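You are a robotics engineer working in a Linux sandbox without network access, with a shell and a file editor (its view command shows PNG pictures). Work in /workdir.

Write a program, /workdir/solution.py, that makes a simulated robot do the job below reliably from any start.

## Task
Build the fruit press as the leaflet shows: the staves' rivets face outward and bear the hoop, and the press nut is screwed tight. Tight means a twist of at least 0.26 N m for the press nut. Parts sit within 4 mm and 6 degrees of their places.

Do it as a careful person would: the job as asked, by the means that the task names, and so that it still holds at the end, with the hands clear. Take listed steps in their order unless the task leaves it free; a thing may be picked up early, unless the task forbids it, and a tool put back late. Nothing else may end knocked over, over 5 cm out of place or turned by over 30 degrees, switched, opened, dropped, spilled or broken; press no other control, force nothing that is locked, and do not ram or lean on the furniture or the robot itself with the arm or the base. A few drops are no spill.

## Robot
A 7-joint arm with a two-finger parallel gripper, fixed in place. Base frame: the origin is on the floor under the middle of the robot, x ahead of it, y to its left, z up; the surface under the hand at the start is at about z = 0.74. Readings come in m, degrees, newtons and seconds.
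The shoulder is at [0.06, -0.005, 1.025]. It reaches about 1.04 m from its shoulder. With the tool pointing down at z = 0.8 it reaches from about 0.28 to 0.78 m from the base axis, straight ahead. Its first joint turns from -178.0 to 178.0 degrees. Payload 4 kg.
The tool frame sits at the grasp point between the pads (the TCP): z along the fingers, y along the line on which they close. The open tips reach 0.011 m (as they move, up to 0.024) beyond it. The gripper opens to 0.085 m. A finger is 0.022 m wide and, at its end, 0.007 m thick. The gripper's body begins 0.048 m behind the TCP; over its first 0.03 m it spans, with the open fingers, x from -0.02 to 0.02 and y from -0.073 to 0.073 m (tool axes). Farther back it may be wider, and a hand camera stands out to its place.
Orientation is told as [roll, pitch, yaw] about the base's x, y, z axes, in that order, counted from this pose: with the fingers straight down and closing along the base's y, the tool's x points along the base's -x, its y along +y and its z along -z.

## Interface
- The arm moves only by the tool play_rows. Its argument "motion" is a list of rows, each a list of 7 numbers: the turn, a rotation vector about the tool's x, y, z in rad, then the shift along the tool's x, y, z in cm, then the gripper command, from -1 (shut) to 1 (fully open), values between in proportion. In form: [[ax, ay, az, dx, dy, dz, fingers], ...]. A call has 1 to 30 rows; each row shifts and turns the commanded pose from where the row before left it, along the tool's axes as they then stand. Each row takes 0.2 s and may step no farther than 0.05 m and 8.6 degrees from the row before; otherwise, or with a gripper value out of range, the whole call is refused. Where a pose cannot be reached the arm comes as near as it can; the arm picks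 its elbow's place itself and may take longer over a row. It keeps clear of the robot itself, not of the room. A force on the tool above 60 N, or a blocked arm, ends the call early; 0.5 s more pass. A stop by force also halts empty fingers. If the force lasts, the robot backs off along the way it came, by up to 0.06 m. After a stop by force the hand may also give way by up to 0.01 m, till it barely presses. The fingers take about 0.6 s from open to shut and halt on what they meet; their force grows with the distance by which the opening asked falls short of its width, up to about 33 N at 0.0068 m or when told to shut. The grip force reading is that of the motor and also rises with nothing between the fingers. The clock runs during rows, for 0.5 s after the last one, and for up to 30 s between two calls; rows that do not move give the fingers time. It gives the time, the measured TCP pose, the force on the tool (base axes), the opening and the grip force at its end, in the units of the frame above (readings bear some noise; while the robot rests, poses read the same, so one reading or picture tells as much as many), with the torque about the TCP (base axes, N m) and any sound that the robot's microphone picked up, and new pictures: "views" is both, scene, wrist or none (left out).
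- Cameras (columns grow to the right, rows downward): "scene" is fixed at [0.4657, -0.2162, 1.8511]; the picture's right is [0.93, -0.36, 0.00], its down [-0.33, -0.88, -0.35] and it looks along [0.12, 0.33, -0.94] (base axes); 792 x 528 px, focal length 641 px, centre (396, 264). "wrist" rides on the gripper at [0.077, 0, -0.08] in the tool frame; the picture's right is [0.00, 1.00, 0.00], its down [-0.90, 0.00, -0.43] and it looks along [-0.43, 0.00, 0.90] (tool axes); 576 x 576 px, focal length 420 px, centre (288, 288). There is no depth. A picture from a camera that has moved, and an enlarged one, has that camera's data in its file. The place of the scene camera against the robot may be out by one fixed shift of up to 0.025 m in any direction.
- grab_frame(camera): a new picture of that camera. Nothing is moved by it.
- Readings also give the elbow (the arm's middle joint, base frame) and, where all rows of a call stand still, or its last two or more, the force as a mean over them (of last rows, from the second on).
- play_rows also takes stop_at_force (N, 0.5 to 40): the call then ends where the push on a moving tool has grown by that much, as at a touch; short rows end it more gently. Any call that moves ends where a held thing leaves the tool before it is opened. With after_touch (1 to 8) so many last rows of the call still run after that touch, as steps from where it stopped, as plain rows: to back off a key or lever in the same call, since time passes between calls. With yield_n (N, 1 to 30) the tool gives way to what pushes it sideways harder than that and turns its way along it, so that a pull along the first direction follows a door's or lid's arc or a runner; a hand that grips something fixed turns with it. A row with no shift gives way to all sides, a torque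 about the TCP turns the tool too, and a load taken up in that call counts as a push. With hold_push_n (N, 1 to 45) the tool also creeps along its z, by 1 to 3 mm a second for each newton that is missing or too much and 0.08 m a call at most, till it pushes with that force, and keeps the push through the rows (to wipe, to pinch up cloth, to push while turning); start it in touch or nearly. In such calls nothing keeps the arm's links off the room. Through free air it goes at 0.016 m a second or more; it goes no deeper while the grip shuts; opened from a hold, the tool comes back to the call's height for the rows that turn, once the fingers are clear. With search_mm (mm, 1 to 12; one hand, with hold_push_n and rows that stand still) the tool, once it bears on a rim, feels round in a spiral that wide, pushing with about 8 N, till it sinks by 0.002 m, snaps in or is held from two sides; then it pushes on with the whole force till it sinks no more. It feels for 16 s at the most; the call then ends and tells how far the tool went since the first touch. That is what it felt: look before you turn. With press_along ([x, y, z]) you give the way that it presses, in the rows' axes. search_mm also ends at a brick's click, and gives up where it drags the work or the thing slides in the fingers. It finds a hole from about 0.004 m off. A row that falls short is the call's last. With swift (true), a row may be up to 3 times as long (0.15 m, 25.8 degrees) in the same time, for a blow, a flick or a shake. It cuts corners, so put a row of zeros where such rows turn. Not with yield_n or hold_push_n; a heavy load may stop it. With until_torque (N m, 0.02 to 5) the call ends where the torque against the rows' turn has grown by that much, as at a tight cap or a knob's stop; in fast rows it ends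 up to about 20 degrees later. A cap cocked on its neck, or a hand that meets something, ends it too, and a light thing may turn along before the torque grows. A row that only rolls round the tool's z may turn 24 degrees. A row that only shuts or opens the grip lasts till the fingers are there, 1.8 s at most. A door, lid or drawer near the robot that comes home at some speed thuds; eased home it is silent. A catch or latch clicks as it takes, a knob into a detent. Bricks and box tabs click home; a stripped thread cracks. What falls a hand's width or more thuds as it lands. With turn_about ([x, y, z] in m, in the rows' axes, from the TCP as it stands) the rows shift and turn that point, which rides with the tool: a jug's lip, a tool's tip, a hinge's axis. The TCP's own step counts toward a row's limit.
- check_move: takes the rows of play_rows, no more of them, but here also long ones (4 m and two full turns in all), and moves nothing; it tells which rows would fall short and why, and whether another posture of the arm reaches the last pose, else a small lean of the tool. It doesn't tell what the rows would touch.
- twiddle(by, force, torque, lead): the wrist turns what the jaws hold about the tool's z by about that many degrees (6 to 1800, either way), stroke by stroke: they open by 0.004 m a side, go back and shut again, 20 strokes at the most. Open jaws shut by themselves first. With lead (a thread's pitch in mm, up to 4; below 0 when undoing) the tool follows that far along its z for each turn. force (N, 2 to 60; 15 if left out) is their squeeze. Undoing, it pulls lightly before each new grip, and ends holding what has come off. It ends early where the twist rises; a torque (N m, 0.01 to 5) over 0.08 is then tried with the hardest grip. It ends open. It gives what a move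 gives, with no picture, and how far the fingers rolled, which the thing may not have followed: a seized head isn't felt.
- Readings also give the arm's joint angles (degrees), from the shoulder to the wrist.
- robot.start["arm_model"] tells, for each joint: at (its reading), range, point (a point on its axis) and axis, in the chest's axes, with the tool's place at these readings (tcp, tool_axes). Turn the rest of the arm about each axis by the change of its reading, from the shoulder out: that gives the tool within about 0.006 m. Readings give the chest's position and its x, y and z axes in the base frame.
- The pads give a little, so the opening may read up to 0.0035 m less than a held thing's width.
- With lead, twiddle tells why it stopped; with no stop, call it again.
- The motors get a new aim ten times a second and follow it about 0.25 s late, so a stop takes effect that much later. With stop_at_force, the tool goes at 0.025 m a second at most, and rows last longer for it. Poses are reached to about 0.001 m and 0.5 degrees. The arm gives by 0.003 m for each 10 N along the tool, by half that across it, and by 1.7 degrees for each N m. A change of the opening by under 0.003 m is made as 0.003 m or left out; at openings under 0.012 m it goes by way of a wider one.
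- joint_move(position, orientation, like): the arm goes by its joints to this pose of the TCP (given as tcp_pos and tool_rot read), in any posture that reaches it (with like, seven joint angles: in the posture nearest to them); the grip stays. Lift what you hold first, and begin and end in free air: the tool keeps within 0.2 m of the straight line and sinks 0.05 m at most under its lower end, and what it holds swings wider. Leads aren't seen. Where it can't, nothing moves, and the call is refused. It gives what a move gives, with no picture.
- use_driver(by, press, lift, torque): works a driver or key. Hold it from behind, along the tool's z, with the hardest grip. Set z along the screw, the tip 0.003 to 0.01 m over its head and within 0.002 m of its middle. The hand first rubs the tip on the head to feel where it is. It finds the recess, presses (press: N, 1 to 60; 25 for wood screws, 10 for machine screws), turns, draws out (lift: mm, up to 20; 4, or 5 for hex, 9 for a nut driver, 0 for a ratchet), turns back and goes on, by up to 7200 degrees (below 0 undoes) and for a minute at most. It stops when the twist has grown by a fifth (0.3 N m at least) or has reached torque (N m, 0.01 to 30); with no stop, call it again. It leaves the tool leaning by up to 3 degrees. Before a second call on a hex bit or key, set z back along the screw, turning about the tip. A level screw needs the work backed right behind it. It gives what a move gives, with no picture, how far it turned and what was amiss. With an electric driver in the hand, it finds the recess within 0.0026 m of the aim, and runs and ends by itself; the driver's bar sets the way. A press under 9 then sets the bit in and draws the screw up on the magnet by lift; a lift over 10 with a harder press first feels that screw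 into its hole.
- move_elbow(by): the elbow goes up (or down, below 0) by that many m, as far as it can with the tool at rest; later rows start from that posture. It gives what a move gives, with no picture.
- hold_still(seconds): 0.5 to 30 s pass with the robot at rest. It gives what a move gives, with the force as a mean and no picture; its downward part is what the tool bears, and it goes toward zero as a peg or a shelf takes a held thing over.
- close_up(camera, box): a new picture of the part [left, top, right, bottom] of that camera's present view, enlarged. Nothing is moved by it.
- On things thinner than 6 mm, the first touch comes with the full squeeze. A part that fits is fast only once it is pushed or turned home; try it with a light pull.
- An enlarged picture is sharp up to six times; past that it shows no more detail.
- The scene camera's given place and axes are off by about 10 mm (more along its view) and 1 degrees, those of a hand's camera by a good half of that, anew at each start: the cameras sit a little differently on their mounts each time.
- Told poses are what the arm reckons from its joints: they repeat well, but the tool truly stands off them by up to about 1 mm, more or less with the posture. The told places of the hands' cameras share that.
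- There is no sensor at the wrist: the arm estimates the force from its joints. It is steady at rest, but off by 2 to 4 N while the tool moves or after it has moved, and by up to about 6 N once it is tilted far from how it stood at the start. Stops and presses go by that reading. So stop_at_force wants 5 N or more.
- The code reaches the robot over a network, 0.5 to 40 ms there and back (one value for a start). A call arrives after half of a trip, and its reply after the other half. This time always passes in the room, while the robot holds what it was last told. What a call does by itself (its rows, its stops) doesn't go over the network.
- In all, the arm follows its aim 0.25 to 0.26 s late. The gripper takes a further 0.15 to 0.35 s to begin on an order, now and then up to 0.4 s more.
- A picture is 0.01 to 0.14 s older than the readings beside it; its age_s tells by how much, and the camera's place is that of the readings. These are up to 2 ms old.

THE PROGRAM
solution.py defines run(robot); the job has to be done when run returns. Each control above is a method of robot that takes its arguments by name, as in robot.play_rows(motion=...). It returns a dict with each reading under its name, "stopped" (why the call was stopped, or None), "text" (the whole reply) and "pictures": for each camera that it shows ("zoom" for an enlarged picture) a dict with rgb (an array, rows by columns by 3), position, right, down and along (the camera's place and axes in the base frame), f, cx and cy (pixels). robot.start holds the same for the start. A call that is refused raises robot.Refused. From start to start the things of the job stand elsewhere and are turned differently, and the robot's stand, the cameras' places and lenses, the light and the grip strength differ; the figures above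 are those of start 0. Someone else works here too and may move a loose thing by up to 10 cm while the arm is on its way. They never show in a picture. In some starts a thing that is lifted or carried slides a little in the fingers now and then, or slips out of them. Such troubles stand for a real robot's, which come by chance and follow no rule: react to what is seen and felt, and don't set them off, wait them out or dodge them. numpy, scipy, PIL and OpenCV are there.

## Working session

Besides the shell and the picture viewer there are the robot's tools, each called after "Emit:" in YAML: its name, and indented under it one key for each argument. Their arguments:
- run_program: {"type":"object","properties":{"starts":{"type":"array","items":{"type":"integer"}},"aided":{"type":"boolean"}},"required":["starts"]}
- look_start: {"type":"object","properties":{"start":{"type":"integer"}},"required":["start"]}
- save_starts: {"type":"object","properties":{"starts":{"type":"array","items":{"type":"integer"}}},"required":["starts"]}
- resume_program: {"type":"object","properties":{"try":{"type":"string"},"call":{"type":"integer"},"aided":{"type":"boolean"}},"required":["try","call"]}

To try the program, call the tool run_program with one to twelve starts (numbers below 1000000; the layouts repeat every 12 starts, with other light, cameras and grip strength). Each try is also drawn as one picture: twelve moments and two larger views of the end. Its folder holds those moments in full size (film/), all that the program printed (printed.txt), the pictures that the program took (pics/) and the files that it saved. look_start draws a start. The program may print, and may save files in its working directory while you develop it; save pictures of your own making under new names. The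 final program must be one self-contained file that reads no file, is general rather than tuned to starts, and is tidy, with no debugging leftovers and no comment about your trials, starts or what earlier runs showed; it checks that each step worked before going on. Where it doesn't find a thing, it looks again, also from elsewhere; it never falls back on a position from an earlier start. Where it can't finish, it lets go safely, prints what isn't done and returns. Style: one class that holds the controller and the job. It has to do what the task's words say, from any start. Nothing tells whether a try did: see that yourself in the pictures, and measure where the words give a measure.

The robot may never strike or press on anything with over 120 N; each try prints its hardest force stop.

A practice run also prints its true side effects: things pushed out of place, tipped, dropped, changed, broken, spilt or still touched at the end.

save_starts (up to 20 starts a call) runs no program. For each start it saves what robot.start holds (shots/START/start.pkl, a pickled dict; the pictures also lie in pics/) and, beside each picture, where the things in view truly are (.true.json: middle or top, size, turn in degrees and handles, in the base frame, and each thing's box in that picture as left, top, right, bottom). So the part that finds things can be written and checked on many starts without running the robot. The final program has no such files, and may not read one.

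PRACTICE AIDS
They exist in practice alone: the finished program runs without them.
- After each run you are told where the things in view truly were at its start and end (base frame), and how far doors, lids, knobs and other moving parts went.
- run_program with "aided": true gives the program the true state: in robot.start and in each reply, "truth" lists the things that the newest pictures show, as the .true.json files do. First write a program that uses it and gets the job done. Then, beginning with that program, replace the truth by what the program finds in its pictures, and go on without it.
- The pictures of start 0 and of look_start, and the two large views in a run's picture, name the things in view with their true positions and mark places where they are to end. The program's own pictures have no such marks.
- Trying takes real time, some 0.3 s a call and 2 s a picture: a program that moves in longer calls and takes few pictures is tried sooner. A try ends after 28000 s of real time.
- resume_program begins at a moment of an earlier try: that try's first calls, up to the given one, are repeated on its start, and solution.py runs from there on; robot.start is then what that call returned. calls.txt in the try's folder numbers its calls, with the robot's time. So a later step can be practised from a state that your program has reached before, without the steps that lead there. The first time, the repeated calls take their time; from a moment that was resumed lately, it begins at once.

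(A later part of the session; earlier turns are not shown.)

```bash
cd /workdir && ls -la . src dev runs && wc -l src/*
```

```text
.:
total 96
drwxr-xr-x  9 agent agent  4096 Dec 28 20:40 .
drwxr-xr-x 22 root  root   4096 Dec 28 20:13 ..
drwxr-xr-x  2 agent agent  4096 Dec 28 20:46 dev
-rw-r--r--  1 agent agent   570 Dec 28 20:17 mont.py
drwxr-xr-x  2 agent agent  4096 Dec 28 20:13 pics
drwxr-xr-x  7 agent agent  4096 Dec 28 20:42 runs
drwxr-xr-x 14 agent agent  4096 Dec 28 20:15 shots
-rw-r--r--  1 agent agent 49307 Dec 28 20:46 solution.py
drwxr-xr-x  2 agent agent  4096 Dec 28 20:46 src
drwxr-xr-x  3 agent agent  4096 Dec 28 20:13 start0
drwxr-xr-x  2 agent agent  4096 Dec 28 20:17 tmp

dev:
total 96
drwxr-xr-x 2 agent agent 4096 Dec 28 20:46 .
drwxr-xr-x 9 agent agent 4096 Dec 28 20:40 ..
-rw-r--r-- 1 agent agent 3223 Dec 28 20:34 ba.py
-rw-r--r-- 1 agent agent  302 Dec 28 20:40 build.py
-rw-r--r-- 1 agent agent 3580 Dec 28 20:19 ex_base.py
-rw-r--r-- 1 agent agent 2818 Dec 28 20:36 geo.py
-rw-r--r-- 1 agent agent 1093 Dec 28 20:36 geo1.py
-rw-r--r-- 1 agent agent 2043 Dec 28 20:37 geo2.py
-rw-r--r-- 1 agent agent 1926 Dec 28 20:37 geo3.py
-rw-r--r-- 1 agent agent 1149 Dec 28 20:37 geo4.py
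-rw-r--r-- 1 agent agent 2644 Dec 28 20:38 geo5.py
-rw-r--r-- 1 agent agent 3400 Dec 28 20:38 geo6.py
-rw-r--r-- 1 agent agent  810 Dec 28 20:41 grip.py
-rw-r--r-- 1 agent agent  278 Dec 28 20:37 he8.pkl
-rw-r--r-- 1 agent agent  289 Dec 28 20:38 he8_0.99.pkl
-rw-r--r-- 1 agent agent  289 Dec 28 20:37 he8_0.995.pkl
-rw-r--r-- 1 agent agent  282 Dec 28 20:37 he8_1.pkl
-rw-r--r-- 1 agent agent  330 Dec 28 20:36 lib.py
-rw-r--r-- 1 agent agent  923 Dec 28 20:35 pick.py
-rw-r--r-- 1 agent agent  237 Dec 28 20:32 show.py
-rw-r--r-- 1 agent agent  854 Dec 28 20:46 t0.py
-rw-r--r-- 1 agent agent 2789 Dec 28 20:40 t_arm.py
-rw-r--r-- 1 agent agent 1174 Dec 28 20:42 t_prec.py
-rw-r--r-- 1 agent agent 1227 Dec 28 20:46 t_survey.py

runs:
total 28
drwxr-xr-x 7 agent agent 4096 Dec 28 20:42 .
drwxr-xr-x 9 agent agent 4096 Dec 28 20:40 ..
drwxr-xr-x 3 agent agent 4096 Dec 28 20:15 002_start1
drwxr-xr-x 4 agent agent 4096 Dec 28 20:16 003_start0
drwxr-xr-x 4 agent agent 4096 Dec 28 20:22 004_start8
drwxr-xr-x 4 agent agent 4096 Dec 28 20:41 005_start9
drwxr-xr-x 4 agent agent 4096 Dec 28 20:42 006_start9

src:
total 68
drwxr-xr-x 2 agent agent  4096 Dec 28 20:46 .
drwxr-xr-x 9 agent agent  4096 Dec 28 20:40 ..
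-rw-r--r-- 1 agent agent  1817 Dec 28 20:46 10_math.py
-rw-r--r-- 1 agent agent  4808 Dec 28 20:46 20_shapes.py
-rw-r--r-- 1 agent agent  7000 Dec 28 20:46 25_things.py
-rw-r--r-- 1 agent agent 10482 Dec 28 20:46 30_vision.py
-rw-r--r-- 1 agent agent  6737 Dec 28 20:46 32_search.py
-rw-r--r-- 1 agent agent  1040 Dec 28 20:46 34_find.py
-rw-r--r-- 1 agent agent  4018 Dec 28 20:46 40_arm.py
-rw-r--r-- 1 agent agent 12177 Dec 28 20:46 50_class.py
   81 src/10_math.py
   97 src/20_shapes.py
  126 src/25_things.py
  201 src/30_vision.py
  123 src/32_search.py
   22 src/34_find.py
   92 src/40_arm.py
  244 src/50_class.py
  986 total
```

```bash
cd /workdir && cat src/10_math.py src/20_shapes.py src/25_things.py
```

```text
import functools
import itertools
from types import SimpleNamespace as Record

import cv2
import numpy as np
from scipy.spatial.transform import Rotation

MM = 0.001
X, Y, Z = np.eye(3)
rad = np.radians


# ---------------------------------------------------------------- poses (4 x 4 matrices)

def unit(v):
    v = np.asarray(v, float)
    return v / np.maximum(np.linalg.norm(v, axis=-1, keepdims=True), 1e-12)


def pose(at=(0, 0, 0), axes=None):
    T = np.eye(4)
    T[:3, 3] = at
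    if axes is not None:
        T[:3, :3] = axes
    return T


def shift(x=0.0, y=0.0, z=0.0):
    return pose((x, y, z))


def turn(axis, angle=1.0):
    return pose(axes=cv2.Rodrigues(np.asarray(axis, float) * angle)[0])


def frame(at, z, x):
    """The pose with this z axis whose x axis is as near to x as can be."""
    z = unit(z)
    y = unit(np.cross(z, x))
    return pose(at, np.column_stack([np.cross(y, z), y, z]))


def inv(T):
    return pose(-T[:3, :3].T @ T[:3, 3], T[:3, :3].T)


def apply(T, points):
    return np.asarray(points) @ T[:3, :3].T + T[:3, 3]


def rotvec(R):
    return Rotation.from_matrix(R[:3, :3]).as_rotvec()


def nudged(T, twist):
    """T turned about its own origin by twist[:3] and shifted by twist[3:], both in the outer frame."""
    return pose(T[:3, 3] + twist[3:], turn(twist[:3])[:3, :3] @ T[:3, :3])


def apart(A, B):
    """Distance and angle between two poses."""
    return np.linalg.norm(A[:3, 3] - B[:3, 3]), np.linalg.norm(rotvec(A[:3, :3].T @ B[:3, :3]))


def heading(v):
    return np.arctan2(v[1], v[0])


def bearing(angle):
    return np.array([np.cos(angle), np.sin(angle), 0.0])


def lean(v):
    """Angle between a unit vector and the upward vertical."""
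    return np.arccos(np.clip(v[2], -1, 1))


def dot(a, b):
    return np.einsum('...i,...i->...', a, b)


# ---------------------------------------------------------------- shapes (given in mm, kept in m)
# A shape has: wire, samples along its edges (point, tangent, the normals of both faces, rounding radius);
# rods and balls, whose outlines depend on the viewpoint; boxes and drums, the solids that hide things;
# and cloud, points on its skin that the hand has to keep away from.

def shape(wire=(), rods=(), balls=(), boxes=(), drums=(), cloud=()):
    return Record(wire=np.reshape(wire, (-1, 13)), rods=np.reshape(rods, (-1, 7)), balls=np.reshape(balls, (-1, 4)),
                  boxes=np.reshape(boxes, (-1, 15)), drums=np.reshape(drums, (-1, 8)), cloud=np.reshape(cloud, (-1, 3)))


# For each table of a shape: the columns at which points start, and those at which directions start.
LAYOUT = {'wire': ([0], [3, 6, 9]), 'rods': ([0, 3], []), 'balls': ([0], []), 'boxes': ([0], [3, 6, 9]),
          'drums': ([0], [3]), 'cloud': ([0], [])}


def join(*shapes):
    return shape(**{key: np.concatenate([getattr(s, key) for s in shapes]) for key in LAYOUT}) if shapes else shape()


def only(s, *keys):
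    return shape(**{key: getattr(s, key) for key in keys})


def placed(s, T):
    out = shape(**{key: getattr(s, key).copy() for key in LAYOUT})
    for key, (points, directions) in LAYOUT.items():
        table = getattr(out, key)
        for i in points + directions:
            table[:, i:i + 3] = table[:, i:i + 3] @ T[:3, :3].T + (T[:3, 3] if i in points else 0)
    return out


def spread(low, high, step):
    return np.linspace(low, high, int(np.ceil((high - low) / step)) + 1)


def edge(a, b, n1, n2, rounding=0.0, step=5.0):
    a, b, n1, n2 = np.array(a, float), np.array(b, float), unit(n1), unit(n2)
    count = max(2, int(round(np.linalg.norm(b - a) / step)))
    points = a + np.outer((np.arange(count) + 0.8) / (count + 0.6), b - a) - rounding * (n1 + n2) / (1 + n1 @ n2)
    return shape(wire=np.c_[points * MM, np.tile(np.r_[unit(b - a), n1, n2, rounding * MM], (count, 1))])


def rim(radius, z, up=1, out=1, step=5.0, at=(0, 0)):
    """A circular edge between a level face (looking up or down) and a wall (looking out or in)."""
    count = max(12, int(round(2 * np.pi * radius / step / 4)) * 4)
    angles = (np.arange(count) + 0.5) * 2 * np.pi / count
    radial = np.c_[np.cos(angles), np.sin(angles), np.zeros(count)]
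    return shape(wire=np.c_[(radial * radius + (*at, z)) * MM, np.cross(Z, radial), np.tile(Z * up, (count, 1)),
                            radial * out, np.zeros(count)])


def border(corners, z, out=1, rounding=0.0, step=5.0):
    """The edges of a level polygon (counter-clockwise) whose walls look out or in."""
    points = [np.r_[c, z] for c in corners]
    return join(*[edge(a, b, Z, out * np.cross(b - a, Z), rounding, step) for a, b in zip(points, points[1:] + points[:1])])


def rectangle(x, y, width, depth):
    return [(x + i * width / 2, y + j * depth / 2) for i, j in ((-1, -1), (1, -1), (1, 1), (-1, 1))]


def cuboid(xs, ys, zs, rounding=0.0, step=5.0):
    low, high = np.array([xs, ys, zs], float).T
    middle, half, axes, edges = (low + high) / 2, (high - low) / 2, np.eye(3), []
    for k, i, j in itertools.product(range(3), (-1, 1), (-1, 1)):
        n1, n2 = i * axes[(k + 1) % 3], j * axes[(k + 2) % 3]
        centre = middle + (n1 + n2) * half
        edges.append(edge(centre - axes[k] * half, centre + axes[k] * half, n1, n2, rounding, step))
    grid = np.stack(np.meshgrid(*[spread(a, b, 5.0) for a, b in zip(low, high)]), -1).reshape(-1, 3)
    skin = grid[(np.abs(grid - middle) > half - 1e-6).any(1)]
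    return join(*edges, shape(boxes=np.r_[middle * MM, axes.ravel(), (half - rounding / 2) * MM], cloud=skin * MM))


def cylinder(radius, z0, z1, step=5.0, at=(0, 0)):
    skin = [(at[0] + r * np.cos(a), at[1] + r * np.sin(a), z)
            for r, z in [(radius, z) for z in spread(z0, z1, 5.0)] + [(r, z) for r in spread(0, radius, 6.0)[:-1] for z in (z0, z1)]
            for a in spread(0, 2 * np.pi, min(0.8, 5.0 / max(r, 1)))[1:]]
    body = shape(rods=np.array([*at, z0, *at, z1, radius]) * MM, cloud=np.array(skin) * MM,
                 drums=[at[0] * MM, at[1] * MM, (z0 + z1) / 2 * MM, *Z, (z1 - z0) / 2 * MM, radius * MM])
    return join(body, rim(radius, z1, 1, 1, step, at), rim(radius, z0, -1, 1, step, at))


def bore(radius, z0, z1, step=3.0, at=(0, 0)):
    return join(rim(radius, z1, 1, -1, step, at), rim(radius, z0, -1, -1, step, at))


def ring_of(s, count):
    return join(*[placed(s, turn(Z, 2 * np.pi * k / count)) for k in range(count)])


def wall(inner, outer, z0, z1, count):
    """The solids and skin of a thin round wall."""
    half = np.tan(np.pi / count) * inner
    return ring_of(only(cuboid((-half, half), (inner + 0.3, outer - 0.6), (z0, z1)), 'boxes', 'cloud'), count)


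# ---------------------------------------------------------------- the press, its parts and the hand
# The press's frame: origin in the middle of the socket ring's top, x along the board toward the washer's stand,
# y away from the spout. Every part's frame has its origin in the middle and z up as the part is fitted.

TABLE, BOARD, RACK_TOP, PAN_FLOOR, SPINDLE_TOP = -69 * MM, -58 * MM, -42 * MM, -20 * MM, 154 * MM
BOARD_HALF = np.array([430, 165]) * MM
SOCKET_RADIUS = 61.5 * MM
RACK_SLOTS = [(-273 + 56 * k, y) for y in (5, 95) for k in range(-2, 3)]
RIVET = np.array([0, 7.5, 25]) * MM


def decagon(apothem):
    return [bearing(np.pi / 5 * k)[:2] * apothem / np.cos(np.pi / 10) for k in range(10)]


RING = join(border(decagon(70.4), 0), border(decagon(52.6), 0, -1), ring_of(border(rectangle(0, 61.5, 30.8, 9.8), 0, -1), 10),
            rim(100, -6, step=8), rim(97, -6, out=-1, step=8), only(cylinder(7, -20, 154), 'rods', 'drums', 'cloud'))
RACKS = join(*[cuboid((-410, -136), (y - 14, y + 14), (-58, -42), 1, 8) for y in (5, 95)],
             *[border(rectangle(x, y, 32.5, 11), -42, -1) for x, y in RACK_SLOTS])
BOARD_EDGE = border(rectangle(0, 0, 860, 330), -58, step=12)
PRESS = join(RING, RACKS, BOARD_EDGE, cylinder(6.5, -58, -40, at=(-360, -95)), cuboid((368, 388), (-95, -55), (-58, -50), 1),
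             shape(cloud=border(rectangle(0, 0, 860, 330), -58, step=4).wire[:, :3]),
             ring_of(only(cuboid((-17, 17), (52.6, 70.4), (-20, 0)), 'cloud'), 10), wall(97, 100, -28, -6, 32),
             only(cylinder(98, -28, -20), 'drums', 'cloud'), only(cuboid((-5, 5), (-134, -98), (-40, -20)), 'boxes', 'cloud'),
             ring_of(only(cuboid((-10, 10), (80, 114), (-58, -46)), 'boxes', 'cloud'), 3),
             only(cuboid((-430, 430), (-165, 165), (-69, -58), 1, 500), 'boxes'))

SLAT = cuboid((-15, 15), (-4.5, 4.5), (-55, 55), 1.7, 4)
RIVET_HEAD = placed(cylinder(3.5, 4.5, 10.5, 2), shift(z=RIVET[2]) @ turn(X, -np.pi / 2))
NUT_ARM = join(only(placed(cylinder(5, 16, 46), shift(z=5 * MM) @ turn(Y, np.pi / 2)), 'rods', 'drums', 'cloud'),
               only(cylinder(8, -3, 13, at=(54, 0)), 'cloud'), shape(balls=np.array([54, 0, 5, 8.8]) * MM))
SHAPES = {
    'drain tube': join(cylinder(13, -42.5, 42.5, 3), bore(7.7, -42.5, 42.5)),
    'stave': join(SLAT, RIVET_HEAD),
    'hoop': join(only(cylinder(72, -9, 9, 7), 'wire', 'rods'), bore(68.8, -9, 9, 7), wall(68.8, 72, -9, 9, 24),
                 ring_of(cuboid((71, 98), (-6, 6), (-9, 9), 1.7, 4), 2)),
    'plate': join(cylinder(54, -16, -4), cylinder(16, -4, 16, 3), bore(7.5, -16, 16),
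                  *[cylinder(3, -4, 3, 2, (x, y)) for x in (-15, 15) for y in (-32, 32)]),
    'block': join(cuboid((-27, 27), (-11, 11), (-18, 18), 1.7, 4), *[bore(3.6, -18, 18, 2, (x, 0)) for x in (-15, 15)]),
    'thrust disc': join(cylinder(29, -6, 6, 4), bore(7.4, -6, 6)),
    'washer': join(cylinder(18, -1.5, 1.5, 3), bore(7.6, -1.5, 1.5)),
    'press nut': join(cylinder(16, -15, 15, 3), bore(7.5, -15, 15), ring_of(NUT_ARM, 2)),
}
COUNTS = {'drain tube': 1, 'stave': 10, 'hoop': 1, 'plate': 1, 'block': 2, 'thrust disc': 1, 'washer': 1, 'press nut': 1}

FULL_OPENING = 85.2 * MM


def fingertip(opening):
    """How far the fingertips reach beyond the TCP."""
    return np.sqrt((56.7 * MM) ** 2 - (opening / 2 - 5.5 * MM) ** 2) - 32 * MM


def block_of(xs, ys, zs):
    low, high = np.array([xs, ys, zs], float).T * MM
    return shape(boxes=np.r_[(low + high) / 2, np.eye(3).ravel(), (high - low) / 2])


@functools.cache
def hand_shape(opening_mm):
    """The gripper with its cameras and the wrist, in the tool's frame."""
    pad, tip = opening_mm / 2, fingertip(opening_mm * MM) / MM
    crank = rad(38 - 0.48 * opening_mm)

    def link(a, b, half_width):
        a, b = np.array([0, *a]), np.array([0, *b])
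        half = np.linalg.norm(b - a) / 2 + 4
        return placed(block_of((-half_width, half_width), (-6, 6), (-half, half)), frame((a + b) / 2 * MM, b - a, X))

    finger = join(block_of((-11, 11), (pad, pad + 7), (tip - 38, tip)), block_of((-7.5, 7.5), (pad + 7, pad + 13.5), (tip - 38, tip - 6)),
                  link((pad + 8, tip - 44), (pad + 27, tip - 49), 14), link((pad + 6, tip - 54), (13, -80), 19.5),
                  link((pad + 27, tip - 50), (30.6 + 32 * np.cos(crank), -85 + 32 * np.sin(crank)), 14))
    return join(ring_of(finger, 2), block_of((-20, 20), (-26, 26), (-70, -48)), block_of((-20, 20), (-44, 44), (-100, -64)),
                block_of((-14, 14), (-66, 66), (-96, -72)), block_of((-57, -32), (-15, 15), (-122, -80)),
                block_of((62, 98), (-15, 15), (-120, -82)), block_of((30, 75), (-8, 8), (-135, -100)),
                block_of((25, 76), (-46, 46), (-172, -134)),
                shape(drums=[np.r_[0, 0, -0.148, Z, 0.050, 0.039], np.r_[0, 0, -0.275, Z, 0.077, 0.050]]))


def hand_at(opening):
    return hand_shape(int(round(min(opening, FULL_OPENING) / MM)))


def distances(points, solids):
    """From each point to the nearest of the solids; below zero inside one."""
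    best = np.full(len(points), 9.0)
    if len(solids.boxes):
        axes = solids.boxes[:, 3:12].reshape(-1, 3, 3)
        over = np.abs(axes @ points.T - axes @ solids.boxes[:, :3, None]) - solids.boxes[:, 12:, None]
        best = (np.sqrt((np.maximum(over, 0) ** 2).sum(1)) + np.minimum(over.max(1), 0)).min(0)
    for drum in solids.drums:
        d = points - drum[:3]
        along = d @ drum[3:6]
        a, b = np.abs(along) - drum[6], np.sqrt(np.maximum(dot(d, d) - along ** 2, 0)) - drum[7]
        best = np.minimum(best, np.hypot(np.maximum(a, 0), np.maximum(b, 0)) + np.minimum(np.maximum(a, b), 0))
    return best


def corners(solids):
    """Points that span the solids."""
    signs = np.array(list(itertools.product((-1, 1), repeat=3)))
    points = [box[:3] + (signs * box[12:]) @ box[3:12].reshape(3, 3) for box in solids.boxes]
    for drum in solids.drums:
        ring = [np.r_[bearing(a)[:2] * drum[7], z * drum[6]] for a in np.arange(12) * np.pi / 6 for z in (-1, 1)]
        points.append(apply(frame(drum[:3], drum[3:6], (0.8, 0.5, 0.3)), ring))
    return np.concatenate(points)


def ground(press, points):
    """Height of the board or the table under each point."""
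    local = apply(inv(press), points)
    return press[2, 3] + np.where((np.abs(local[..., :2]) < BOARD_HALF).all(-1), BOARD, TABLE)


def clearance(solids, T, cloud, press, horizon=0.05):
    """How near the solids, set at the pose T, come to the cloud or the ground, up to the horizon."""
    if not hasattr(solids, 'span'):
        solids.span = corners(solids)
    span = apply(T, solids.span)
    gap = min(horizon, (span[:, 2] - ground(press, span)).min())
    near = cloud[((cloud > span.min(0) - horizon) & (cloud < span.max(0) + horizon)).all(1)]
    near = apply(inv(T), near)
    near = near[((near > solids.span.min(0) - horizon) & (near < solids.span.max(0) + horizon)).all(1)]
    return min(gap, distances(near, solids).min()) if len(near) else gap
```

```bash
cd /workdir && cat src/30_vision.py src/32_search.py src/34_find.py
```

```text
# ---------------------------------------------------------------- pictures

def make_view(picture, eye, hand=None):
    """A picture with its camera's pose; hand holds the solids that ride along in front of the camera."""
    light = np.log(picture['rgb'].astype(np.float32) + 20.0)
    return Record(rgb=picture['rgb'], light=cv2.GaussianBlur(light, (0, 0), 0.7), f=picture['f'], eye=eye,
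                  centre=np.array([picture['cx'], picture['cy']]) - 0.5, size=np.array(picture['rgb'].shape[1::-1]),
                  hand=hand or shape(), maps={})


def camera_pose(picture):
    return frame(picture['position'], picture['along'], picture['right'])


def project(view, points):
    local = (np.asarray(points) - view.eye[:3, 3]) @ view.eye[:3, :3]
    depth = np.maximum(local[..., 2], 1e-3)
    return local[..., :2] / depth[..., None] * view.f + view.centre, depth


def rays(view, pixels):
    flat = (np.asarray(pixels, float) - view.centre) / view.f
    return unit(np.concatenate([flat, np.ones(flat.shape[:-1] + (1,))], -1)) @ view.eye[:3, :3].T


def on_level(view, pixels, z):
    d = rays(view, pixels)
    return view.eye[:3, 3] + d * ((z - view.eye[2, 3]) / np.minimum(d[..., 2], -1e-3))[..., None]


def within(view, pixels, margin=2):
    return ((pixels >= margin) & (pixels <= view.size - 1 - margin)).all(-1)


def zoom_box(view, point, radius):
    """The square of a picture that holds a ball of this radius round the point."""
    pixel, depth = project(view, point)
    half = int(np.clip(radius * view.f / depth, 50, view.size.min() // 2))
    u, v = np.clip(np.round(pixel), half, view.size - half)
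    return [int(u - half), int(v - half), int(u + half), int(v + half)]


def sample(image, pixels):
    flat = np.asarray(pixels, np.float32).reshape(-1, 2)
    grid = np.pad(flat, ((0, -len(flat) % 256 or 256), (0, 0))).reshape(-1, 256, 2)
    values = cv2.remap(image, grid, None, cv2.INTER_LINEAR, borderMode=cv2.BORDER_REPLICATE)
    return values.reshape((-1,) + image.shape[2:])[:len(flat)].reshape(np.shape(pixels)[:-1] + image.shape[2:])


def hidden(points, eye, solids, skin=0.5 * MM):
    """Which points have one of the solids, less its outer skin, between them and the eye."""
    out = np.zeros(len(points), bool)
    if not len(points):
        return out
    d = points - eye
    axis = unit(d.mean(0))
    cone, depth = np.arccos(np.clip(unit(d) @ axis, -1, 1)).max(), np.linalg.norm(d, axis=1).max()

    def in_line(centres, radii):
        far = np.linalg.norm(centres - eye, axis=1)
        off = np.arccos(np.clip((centres - eye) @ axis / far, -1, 1))
        return (far - radii < depth) & ((far < radii) | (off < cone + np.arcsin(np.minimum(radii / far, 1))))

    boxes = solids.boxes[in_line(solids.boxes[:, :3], np.linalg.norm(solids.boxes[:, 12:], axis=1))]
    if len(boxes):
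        axes, half = boxes[:, 3:12].reshape(-1, 3, 3), boxes[:, 12:, None] - skin
        start = axes @ (eye - boxes[:, :3])[:, :, None]
        along = axes @ d.T + 1e-12
        a, b = (-half - start) / along, (half - start) / along
        out |= (np.maximum(np.minimum(a, b).max(1), 0) < np.minimum(np.maximum(a, b).min(1), 1)).any(0)
    for drum in solids.drums[in_line(solids.drums[:, :3], np.linalg.norm(solids.drums[:, 6:], axis=1))]:
        start, z, half, radius = eye - drum[:3], drum[3:6], drum[6] - skin, drum[7] - skin
        sz, dz = start @ z, d @ z + 1e-12
        a, b, c = dot(d, d) - dz * dz + 1e-12, d @ start - sz * dz, start @ start - sz * sz - radius * radius
        root = np.sqrt(np.maximum(b * b - a * c, 0))
        t0, t1 = (-half - sz) / dz, (half - sz) / dz
        out |= np.maximum(np.maximum((-b - root) / a, np.minimum(t0, t1)), 0) < np.minimum(np.minimum((-b + root) / a, np.maximum(t0, t1)), 1)
    return out


def outline(s, eye):
    """The edge points of a shape that face the eye, their tangents, and the way to an edge's brighter side if known."""
    p, t, n1, n2, rounding = s.wire[:, :3], s.wire[:, 3:6], s.wire[:, 6:9], s.wire[:, 9:12], s.wire[:, 12:]
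    look = unit(eye - p)
    f1, f2 = dot(look, n1), dot(look, n2)
    crease = np.minimum(f1, f2) > 0.08
    side = unit(np.cross(t, look))
    side *= np.sign(dot(side, n1 + n2))[:, None]
    bulge = np.where(crease[:, None], unit(n1 + n2), side)
    higher = (n1[:, 2] - n2[:, 2]) * crease
    brighter = (n1 - n2) * (np.sign(higher) * (np.abs(higher) > 0.5))[:, None]
    keep = np.maximum(f1, f2) > 0.12
    points, tangents = [(p + rounding * bulge)[keep]], [t[keep]]
    for rod in s.rods:
        length = np.linalg.norm(rod[3:6] - rod[:3])
        axis, count = (rod[3:6] - rod[:3]) / length, max(2, int(length / (5 * MM)))
        off = eye - rod[:3] - axis * ((eye - rod[:3]) @ axis)
        if np.linalg.norm(off) > max(1.2 * rod[6], 0.2 * np.linalg.norm(eye - rod[:3])):
            near = rod[6] / np.linalg.norm(off)
            for sign in (-1, 1):
                out = unit(off) * near + sign * np.cross(axis, unit(off)) * np.sqrt(1 - near * near)
                points.append(rod[:3] + rod[6] * out + np.outer((np.arange(count) + 0.5) / count * length, axis))
                tangents.append(np.tile(axis, (count, 1)))
    for ball in s.balls:
        axes = frame(ball[:3], eye - ball[:3], (0.3, 0.5, 0.01))[:3, :3]
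        radial = np.array([axes @ bearing(a) for a in np.arange(12) * np.pi / 6])
        points.append(ball[:3] + ball[3] * radial)
        tangents.append(np.cross(axes[:, 2], radial))
    points, tangents = np.concatenate(points), np.concatenate(tangents)
    return points, tangents, np.pad(brighter[keep], ((0, len(points) - keep.sum()), (0, 0)))


def trace(s, view, blockers=None):
    """Where the visible edges of a placed shape lie in a view."""
    eye = view.eye[:3, 3]
    points, tangents, brighter = outline(s, eye)
    pixels, depth = project(view, points)
    keep = within(view, pixels, 4) & (depth > 0.03)
    keep[keep] = ~hidden(points[keep], eye, s)
    keep[keep] = ~hidden(points[keep], eye, view.hand, -2 * MM)
    if blockers is not None:
        keep[keep] = ~hidden(points[keep], eye, blockers)
    points, pixels, depth = points[keep], pixels[keep], depth[keep]
    along = unit(project(view, points + tangents[keep] * 1e-4)[0] - pixels)
    across = np.c_[-along[:, 1], along[:, 0]]
    sign = np.sign(np.round(dot(project(view, points + brighter[keep] * 1e-3)[0] - pixels, across), 6))
    return Record(points=points, pixels=pixels, along=along, across=across, sign=sign, scale=view.f / depth)


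def edge_profiles(view, t, offsets):
    """Edge strength (0 to 1) across each traced point, at offsets given in pixels."""
    span = np.clip(0.8 * MM * t.scale, 1.0, 3.0)[:, None]
    steps = np.r_[offsets[0] - 1, offsets, offsets[-1] + 1]
    centre = t.pixels[:, None] + t.across[:, None] * steps[None, :, None]
    strips = sample(view.light, np.stack([centre + (t.along * span * k)[:, None] for k in (-2, -1, 0, 1, 2)]))
    slopes = strips[:, :, 2:] - strips[:, :, :-2]
    slope = slopes.mean(0)
    grey = slope.mean(-1)
    size = np.sqrt(grey ** 2 + 4 * slope.var(-1)) - 0.5 * slopes.mean(-1).std(0)
    size = np.maximum(size, 0) * np.where(grey * t.sign[:, None] < 0, 0.4, 1.0)
    return size / (size + 0.06)


def nearest_edges(view, t, reach):
    """For each traced point: how far across it (m) the likeliest edge lies, and how clear that edge is."""
    width = max(2.5, reach * np.median(t.scale))
    offsets = np.arange(-int(width) - 2, int(width) + 3, dtype=float)
    strength = edge_profiles(view, t, offsets)
    middle = strength[:, 1:-1]
    peaks = middle * (middle >= strength[:, :-2]) * (middle > strength[:, 2:])
    best = np.argmax(peaks * np.exp(-0.5 * (offsets[1:-1] / width) ** 2), 1)
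    rows = np.arange(len(best))
    left, top, right = (strength[rows, best + k] / (1 - strength[rows, best + k]) for k in range(3))
    fine = np.clip(0.5 * (right - left) / np.maximum(2 * top - left - right, 1e-6), -0.5, 0.5)
    return (offsets[best + 1] + fine) / t.scale, peaks[rows, best]


def edge_pulls(s, view, reach, blockers=None):
    """Traced points, the world directions in which their edges were found, the distances and the edges' clearness."""
    t = trace(s, view, blockers)
    if len(t.points) < 3:
        return np.zeros((0, 3)), np.zeros((0, 3)), np.zeros(0), np.zeros(0)
    distance, clear = nearest_edges(view, t, reach)
    flat = (t.pixels - view.centre) / view.f
    return t.points, np.c_[t.across, -dot(t.across, flat)] @ view.eye[:3, :3].T, distance, clear


def robust_solve(J, misses, weights, stiffness, target, scale):
    """Least squares with a pull of each unknown toward its target; misses beyond the scale count less and less."""
    x = np.zeros(J.shape[1])
    for width in (2 * scale, scale, scale, scale):
        w = weights / (1 + ((misses - J @ x) / width) ** 2) ** 2 / scale ** 2
        x = np.linalg.solve((J.T * w) @ J + np.diag(stiffness), J.T @ (w * misses) + stiffness * target)
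    return x


def fit(s, T, views, reaches=(3, 2, 1.2, 0.8), blockers=None, give=(0.3, 0.3, 0.3, 0.02, 0.02, 0.02), slack=0.3 * MM):
    """Moves a shape from the pose T till its edges lie on those of the views.

    reaches: how far (mm) each round looks for edges; give: how freely it turns about and shifts along x, y, z;
    slack: how far each camera's place may be out. Returns the pose and the share of the edges that were found."""
    start, found = T, 0.0
    s = only(s, 'wire', 'rods', 'balls', 'boxes', 'drums')
    for reach in reaches:
        here = placed(s, T)
        pulls = [p for p in (edge_pulls(here, view, reach * MM, blockers) for view in views) if len(p[0])]
        if not pulls:
            return T, 0.0
        points, ways, misses, clear = (np.concatenate(column) for column in zip(*pulls))
        owner = np.repeat(np.arange(len(pulls)), [len(p[0]) for p in pulls])
        shifts = np.zeros((len(points), len(pulls), 3))
        shifts[np.arange(len(points)), owner] = ways
        J = np.c_[np.cross(points - T[:3, 3], ways), ways, shifts.reshape(len(points), -1)]
        back = np.r_[rotvec(start[:3, :3] @ T[:3, :3].T), start[:3, 3] - T[:3, 3], np.zeros(3 * len(pulls))]
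        stiffness = np.r_[give, [slack] * 3 * len(pulls)] ** -2.0
        x = robust_solve(J, misses, clear ** 2, stiffness, back, 0.5 * reach * MM)
        T = nudged(T, x[:6])
        found = np.mean(np.minimum(clear / 0.5, 1) * np.exp(-0.5 * ((misses - J @ x) / (0.6 * MM)) ** 2))
    return T, found


def hand_mask(view):
    """True where the hand does not cover the picture."""
    if 'free' not in view.maps:
        grid = np.stack(np.meshgrid(np.arange(3, view.size[0], 6), np.arange(3, view.size[1], 6)), -1)
        covered = hidden(view.eye[:3, 3] + 3.0 * rays(view, grid).reshape(-1, 3), view.eye[:3, 3], view.hand, -2 * MM)
        covered = cv2.dilate(covered.reshape(grid.shape[:2]).astype(np.uint8), np.ones((3, 3), np.uint8))
        view.maps['free'] = cv2.resize(1 - covered, tuple(view.size), interpolation=cv2.INTER_NEAREST)
    return view.maps['free']


def edge_field(view, blur):
    """Thinned edges as (cos, sin) of twice their normal's angle, weighted by clearness and spread by blur pixels."""
    if 'edges' not in view.maps:
        smooth = cv2.GaussianBlur(view.light, (0, 0), 0.6)
        grey = smooth.mean(2, keepdims=True)
        channels = np.concatenate([grey, 1.15 * (smooth - grey)], 2)
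        gx, gy = (cv2.Sobel(channels, cv2.CV_32F, *order, scale=0.25) for order in ((1, 0), (0, 1)))
        field = cv2.GaussianBlur(np.stack([dot(gx, gx) - dot(gy, gy), 2 * dot(gx, gy)], -1), (0, 0), 0.7)
        size = np.sqrt(np.hypot(field[..., 0], field[..., 1]))
        angle = np.arctan2(field[..., 1], field[..., 0]) / 2
        grid = np.stack(np.meshgrid(*[np.arange(n, dtype=np.float32) for n in view.size]), -1)
        step = np.stack([np.cos(angle), np.sin(angle)], -1)
        ridge = (size >= sample(size, grid + step)) & (size > sample(size, grid - step))
        clear = np.maximum(size - 1.5 * np.median(size), 0)
        weight = ridge * hand_mask(view) * clear / (clear + 0.03) / np.abs(step).max(-1) / (size ** 2 + 1e-9)
        view.maps['edges'] = (field * weight[..., None]).astype(np.float16)
    blur = max(1, round(blur))
    if blur not in view.maps:
        field = cv2.GaussianBlur(view.maps['edges'].astype(np.float32), (0, 0), blur) * np.float32(2.5 * blur)
        view.maps[blur] = field / np.maximum(np.hypot(field[..., :1], field[..., 1:]), 1)
    return view.maps[blur]


def support(view, points, tangents, tolerance):
    """How well an edge of the picture runs through each point along its tangent (0 to 1), and whether it is in view."""
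    pixels, depth = project(view, points)
    along = project(view, points + tangents * 1e-3)[0] - pixels
    seen = within(view, pixels) & (sample(hand_mask(view), pixels) > 0)
    if not seen.any():
        return np.zeros(seen.shape), seen
    field = sample(edge_field(view, tolerance * view.f / np.median(depth[seen][::7])), pixels)
    x, y = along[..., 0], along[..., 1]
    agree = np.maximum(field[..., 0] * (y * y - x * x) - field[..., 1] * 2 * x * y, 0) / (x * x + y * y + 1e-12)
    return seen * agree ** 3 / (dot(field, field) + 1e-6), seen


def rate(s, T, views, twists, tolerance, blockers=None, samples=70):
    """Edge support of a shape at T nudged by each of the twists."""
    here = placed(only(s, 'wire', 'rods', 'balls', 'boxes', 'drums'), T)
    turns = Rotation.from_rotvec(twists[:, :3]).as_matrix().transpose(0, 2, 1)
    total, count = np.zeros(len(twists)), np.full(len(twists), 10.0)
    for view in views:
        eye = view.eye[:3, 3]
        points, tangents, _ = outline(here, eye)
        keep = ~hidden(points, eye, here)
        if blockers is not None:
            keep[keep] = ~hidden(points[keep], eye, blockers)
        keep = np.flatnonzero(keep)[::max(1, keep.sum() // samples)]
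        if len(keep):
            value, seen = support(view, (points[keep] - T[:3, 3]) @ turns + T[:3, 3] + twists[:, None, 3:], tangents[keep] @ turns, tolerance)
            total, count = total + value.sum(1), count + seen.sum(1)
    return total / count


def twist_grid(rx=(0,), ry=(0,), rz=(0,), x=(0,), y=(0,), z=(0,)):
    return np.stack(np.meshgrid(rx, ry, rz, x, y, z), -1).reshape(-1, 6).astype(float)


def best_of(s, T, views, twists, tolerance, blockers=None):
    scores = np.concatenate([rate(s, T, views, twists[i:i + 4000], tolerance, blockers) for i in range(0, len(twists), 4000)])
    return nudged(T, twists[np.argmax(scores)]), scores.max()


def steps(limit, step):
    return np.arange(-round(limit / step), round(limit / step) + 1) * step


LEVEL = (1e-5, 1e-5, 0.3, 0.02, 0.02, 0.02)


def find_ring(view, T, radius):
    """The socket ring's pose in one view, up to a tenth of a turn, searched for within a radius of T."""
    coarse = join(rim(98.5, -6, step=14), rim(72, 0, step=14), rim(53.5, 0, step=14))
    T, _ = best_of(coarse, T, [view], twist_grid(x=steps(radius, 0.004), y=steps(radius, 0.004), z=steps(0.015, 0.015)), 0.003)
    toward = unit(view.eye[:3, 3] - T[:3, 3])
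    twists = twist_grid(rz=rad(steps(18, 3)), x=steps(0.006, 0.002), y=steps(0.006, 0.002), z=steps(0.024, 0.006))
    twists[:, 3:] += np.outer(twists[:, 5], toward - Z)
    T, _ = best_of(RING, T, [view], twists, 0.0012)
    return fit(RING, T, [view], (2, 1.5, 1.2, 1.0, 0.8, 0.8), give=(0.02, 0.02) + LEVEL[2:], slack=1e-6)


def calibrate(s, T, views, mount, reaches):
    """Finds the camera's true mount on the hand and the level pose T of a shape that all the views show."""
    for reach in reaches:
        here, rows, misses, weights = placed(s, T), [], [], []
        for i, view in enumerate(views):
            view.eye = view.tool @ mount
            points, ways, miss, clear = edge_pulls(here, view, reach * MM)
            shifts = np.zeros((len(points), len(views), 3))
            shifts[:, i] = ways
            axes = view.eye[:3, :3]
            rows.append(np.c_[np.cross(points - T[:3, 3], ways), ways, -np.cross(points - view.eye[:3, 3], ways) @ axes,
                              -ways @ axes, shifts.reshape(len(points), 3 * len(views))])
            misses.append(miss)
            weights.append(clear ** 2)
        stiffness = np.r_[LEVEL, [0.02] * 3, [0.01] * 3, [0.25 * MM] * 3 * len(views)] ** -2.0
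        x = robust_solve(np.concatenate(rows), np.concatenate(misses), np.concatenate(weights), stiffness, 0, 0.5 * reach * MM)
        T, mount = nudged(T, x[:6]), mount @ nudged(np.eye(4), x[6:12])
    for view in views:
        view.eye = view.tool @ mount
        view.maps.clear()
    return T, mount


def rough_mount(views, rings, mount):
    """The mount under which the ring, found in each view alone, comes to lie in one place; and that place."""
    rows = [np.c_[np.eye(3), -view.eye[:3, :3]] for view in views]
    prior = np.c_[np.zeros((3, 3)), 0.05 * np.eye(3)]
    x = np.linalg.lstsq(np.concatenate(rows + [prior]), np.concatenate([ring[:3, 3] for ring in rings] + [np.zeros(3)]), rcond=None)[0]
    yaw = np.angle(sum(np.exp(10j * heading(ring[:3, 0])) for ring in rings)) / 10
    return pose(x[:3]) @ turn(Z, yaw), mount @ shift(*x[3:])


# ---------------------------------------------------------------- finding things

TABLE_GUESS = 0.74


def red_places(view, z):
    """Middles of the red patches in a view, taken to be at the height z, the largest first."""
    red, green, blue = np.moveaxis(view.light, 2, 0)
    mask = cv2.morphologyEx((red - green > 0.62).astype(np.uint8), cv2.MORPH_CLOSE, np.ones((9, 9), np.uint8))
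    _, _, stats, middles = cv2.connectedComponentsWithStats(mask)
    places = [on_level(view, middles[i], z) for i in np.argsort(-stats[:, 4]) if i and stats[i, 4] > 100]
    return [p for p in places if 0.35 < np.hypot(p[0], p[1]) < 0.85][:3]


def unexplored(press):
    """A lid over all that may stand about before it has been looked at: high beyond the board, low over it."""
    away = heading(press[:3, 3])
    spots = np.array([(x, y) for x in steps(0.45, 0.015) for y in steps(0.7, 0.015)])
    height = np.where(spots[:, 0] > 0.2, 0.3, 0.13) + TABLE
    return shape(cloud=apply(pose(press[:3, 3]) @ turn(Z, away), np.c_[spots, height]))
```

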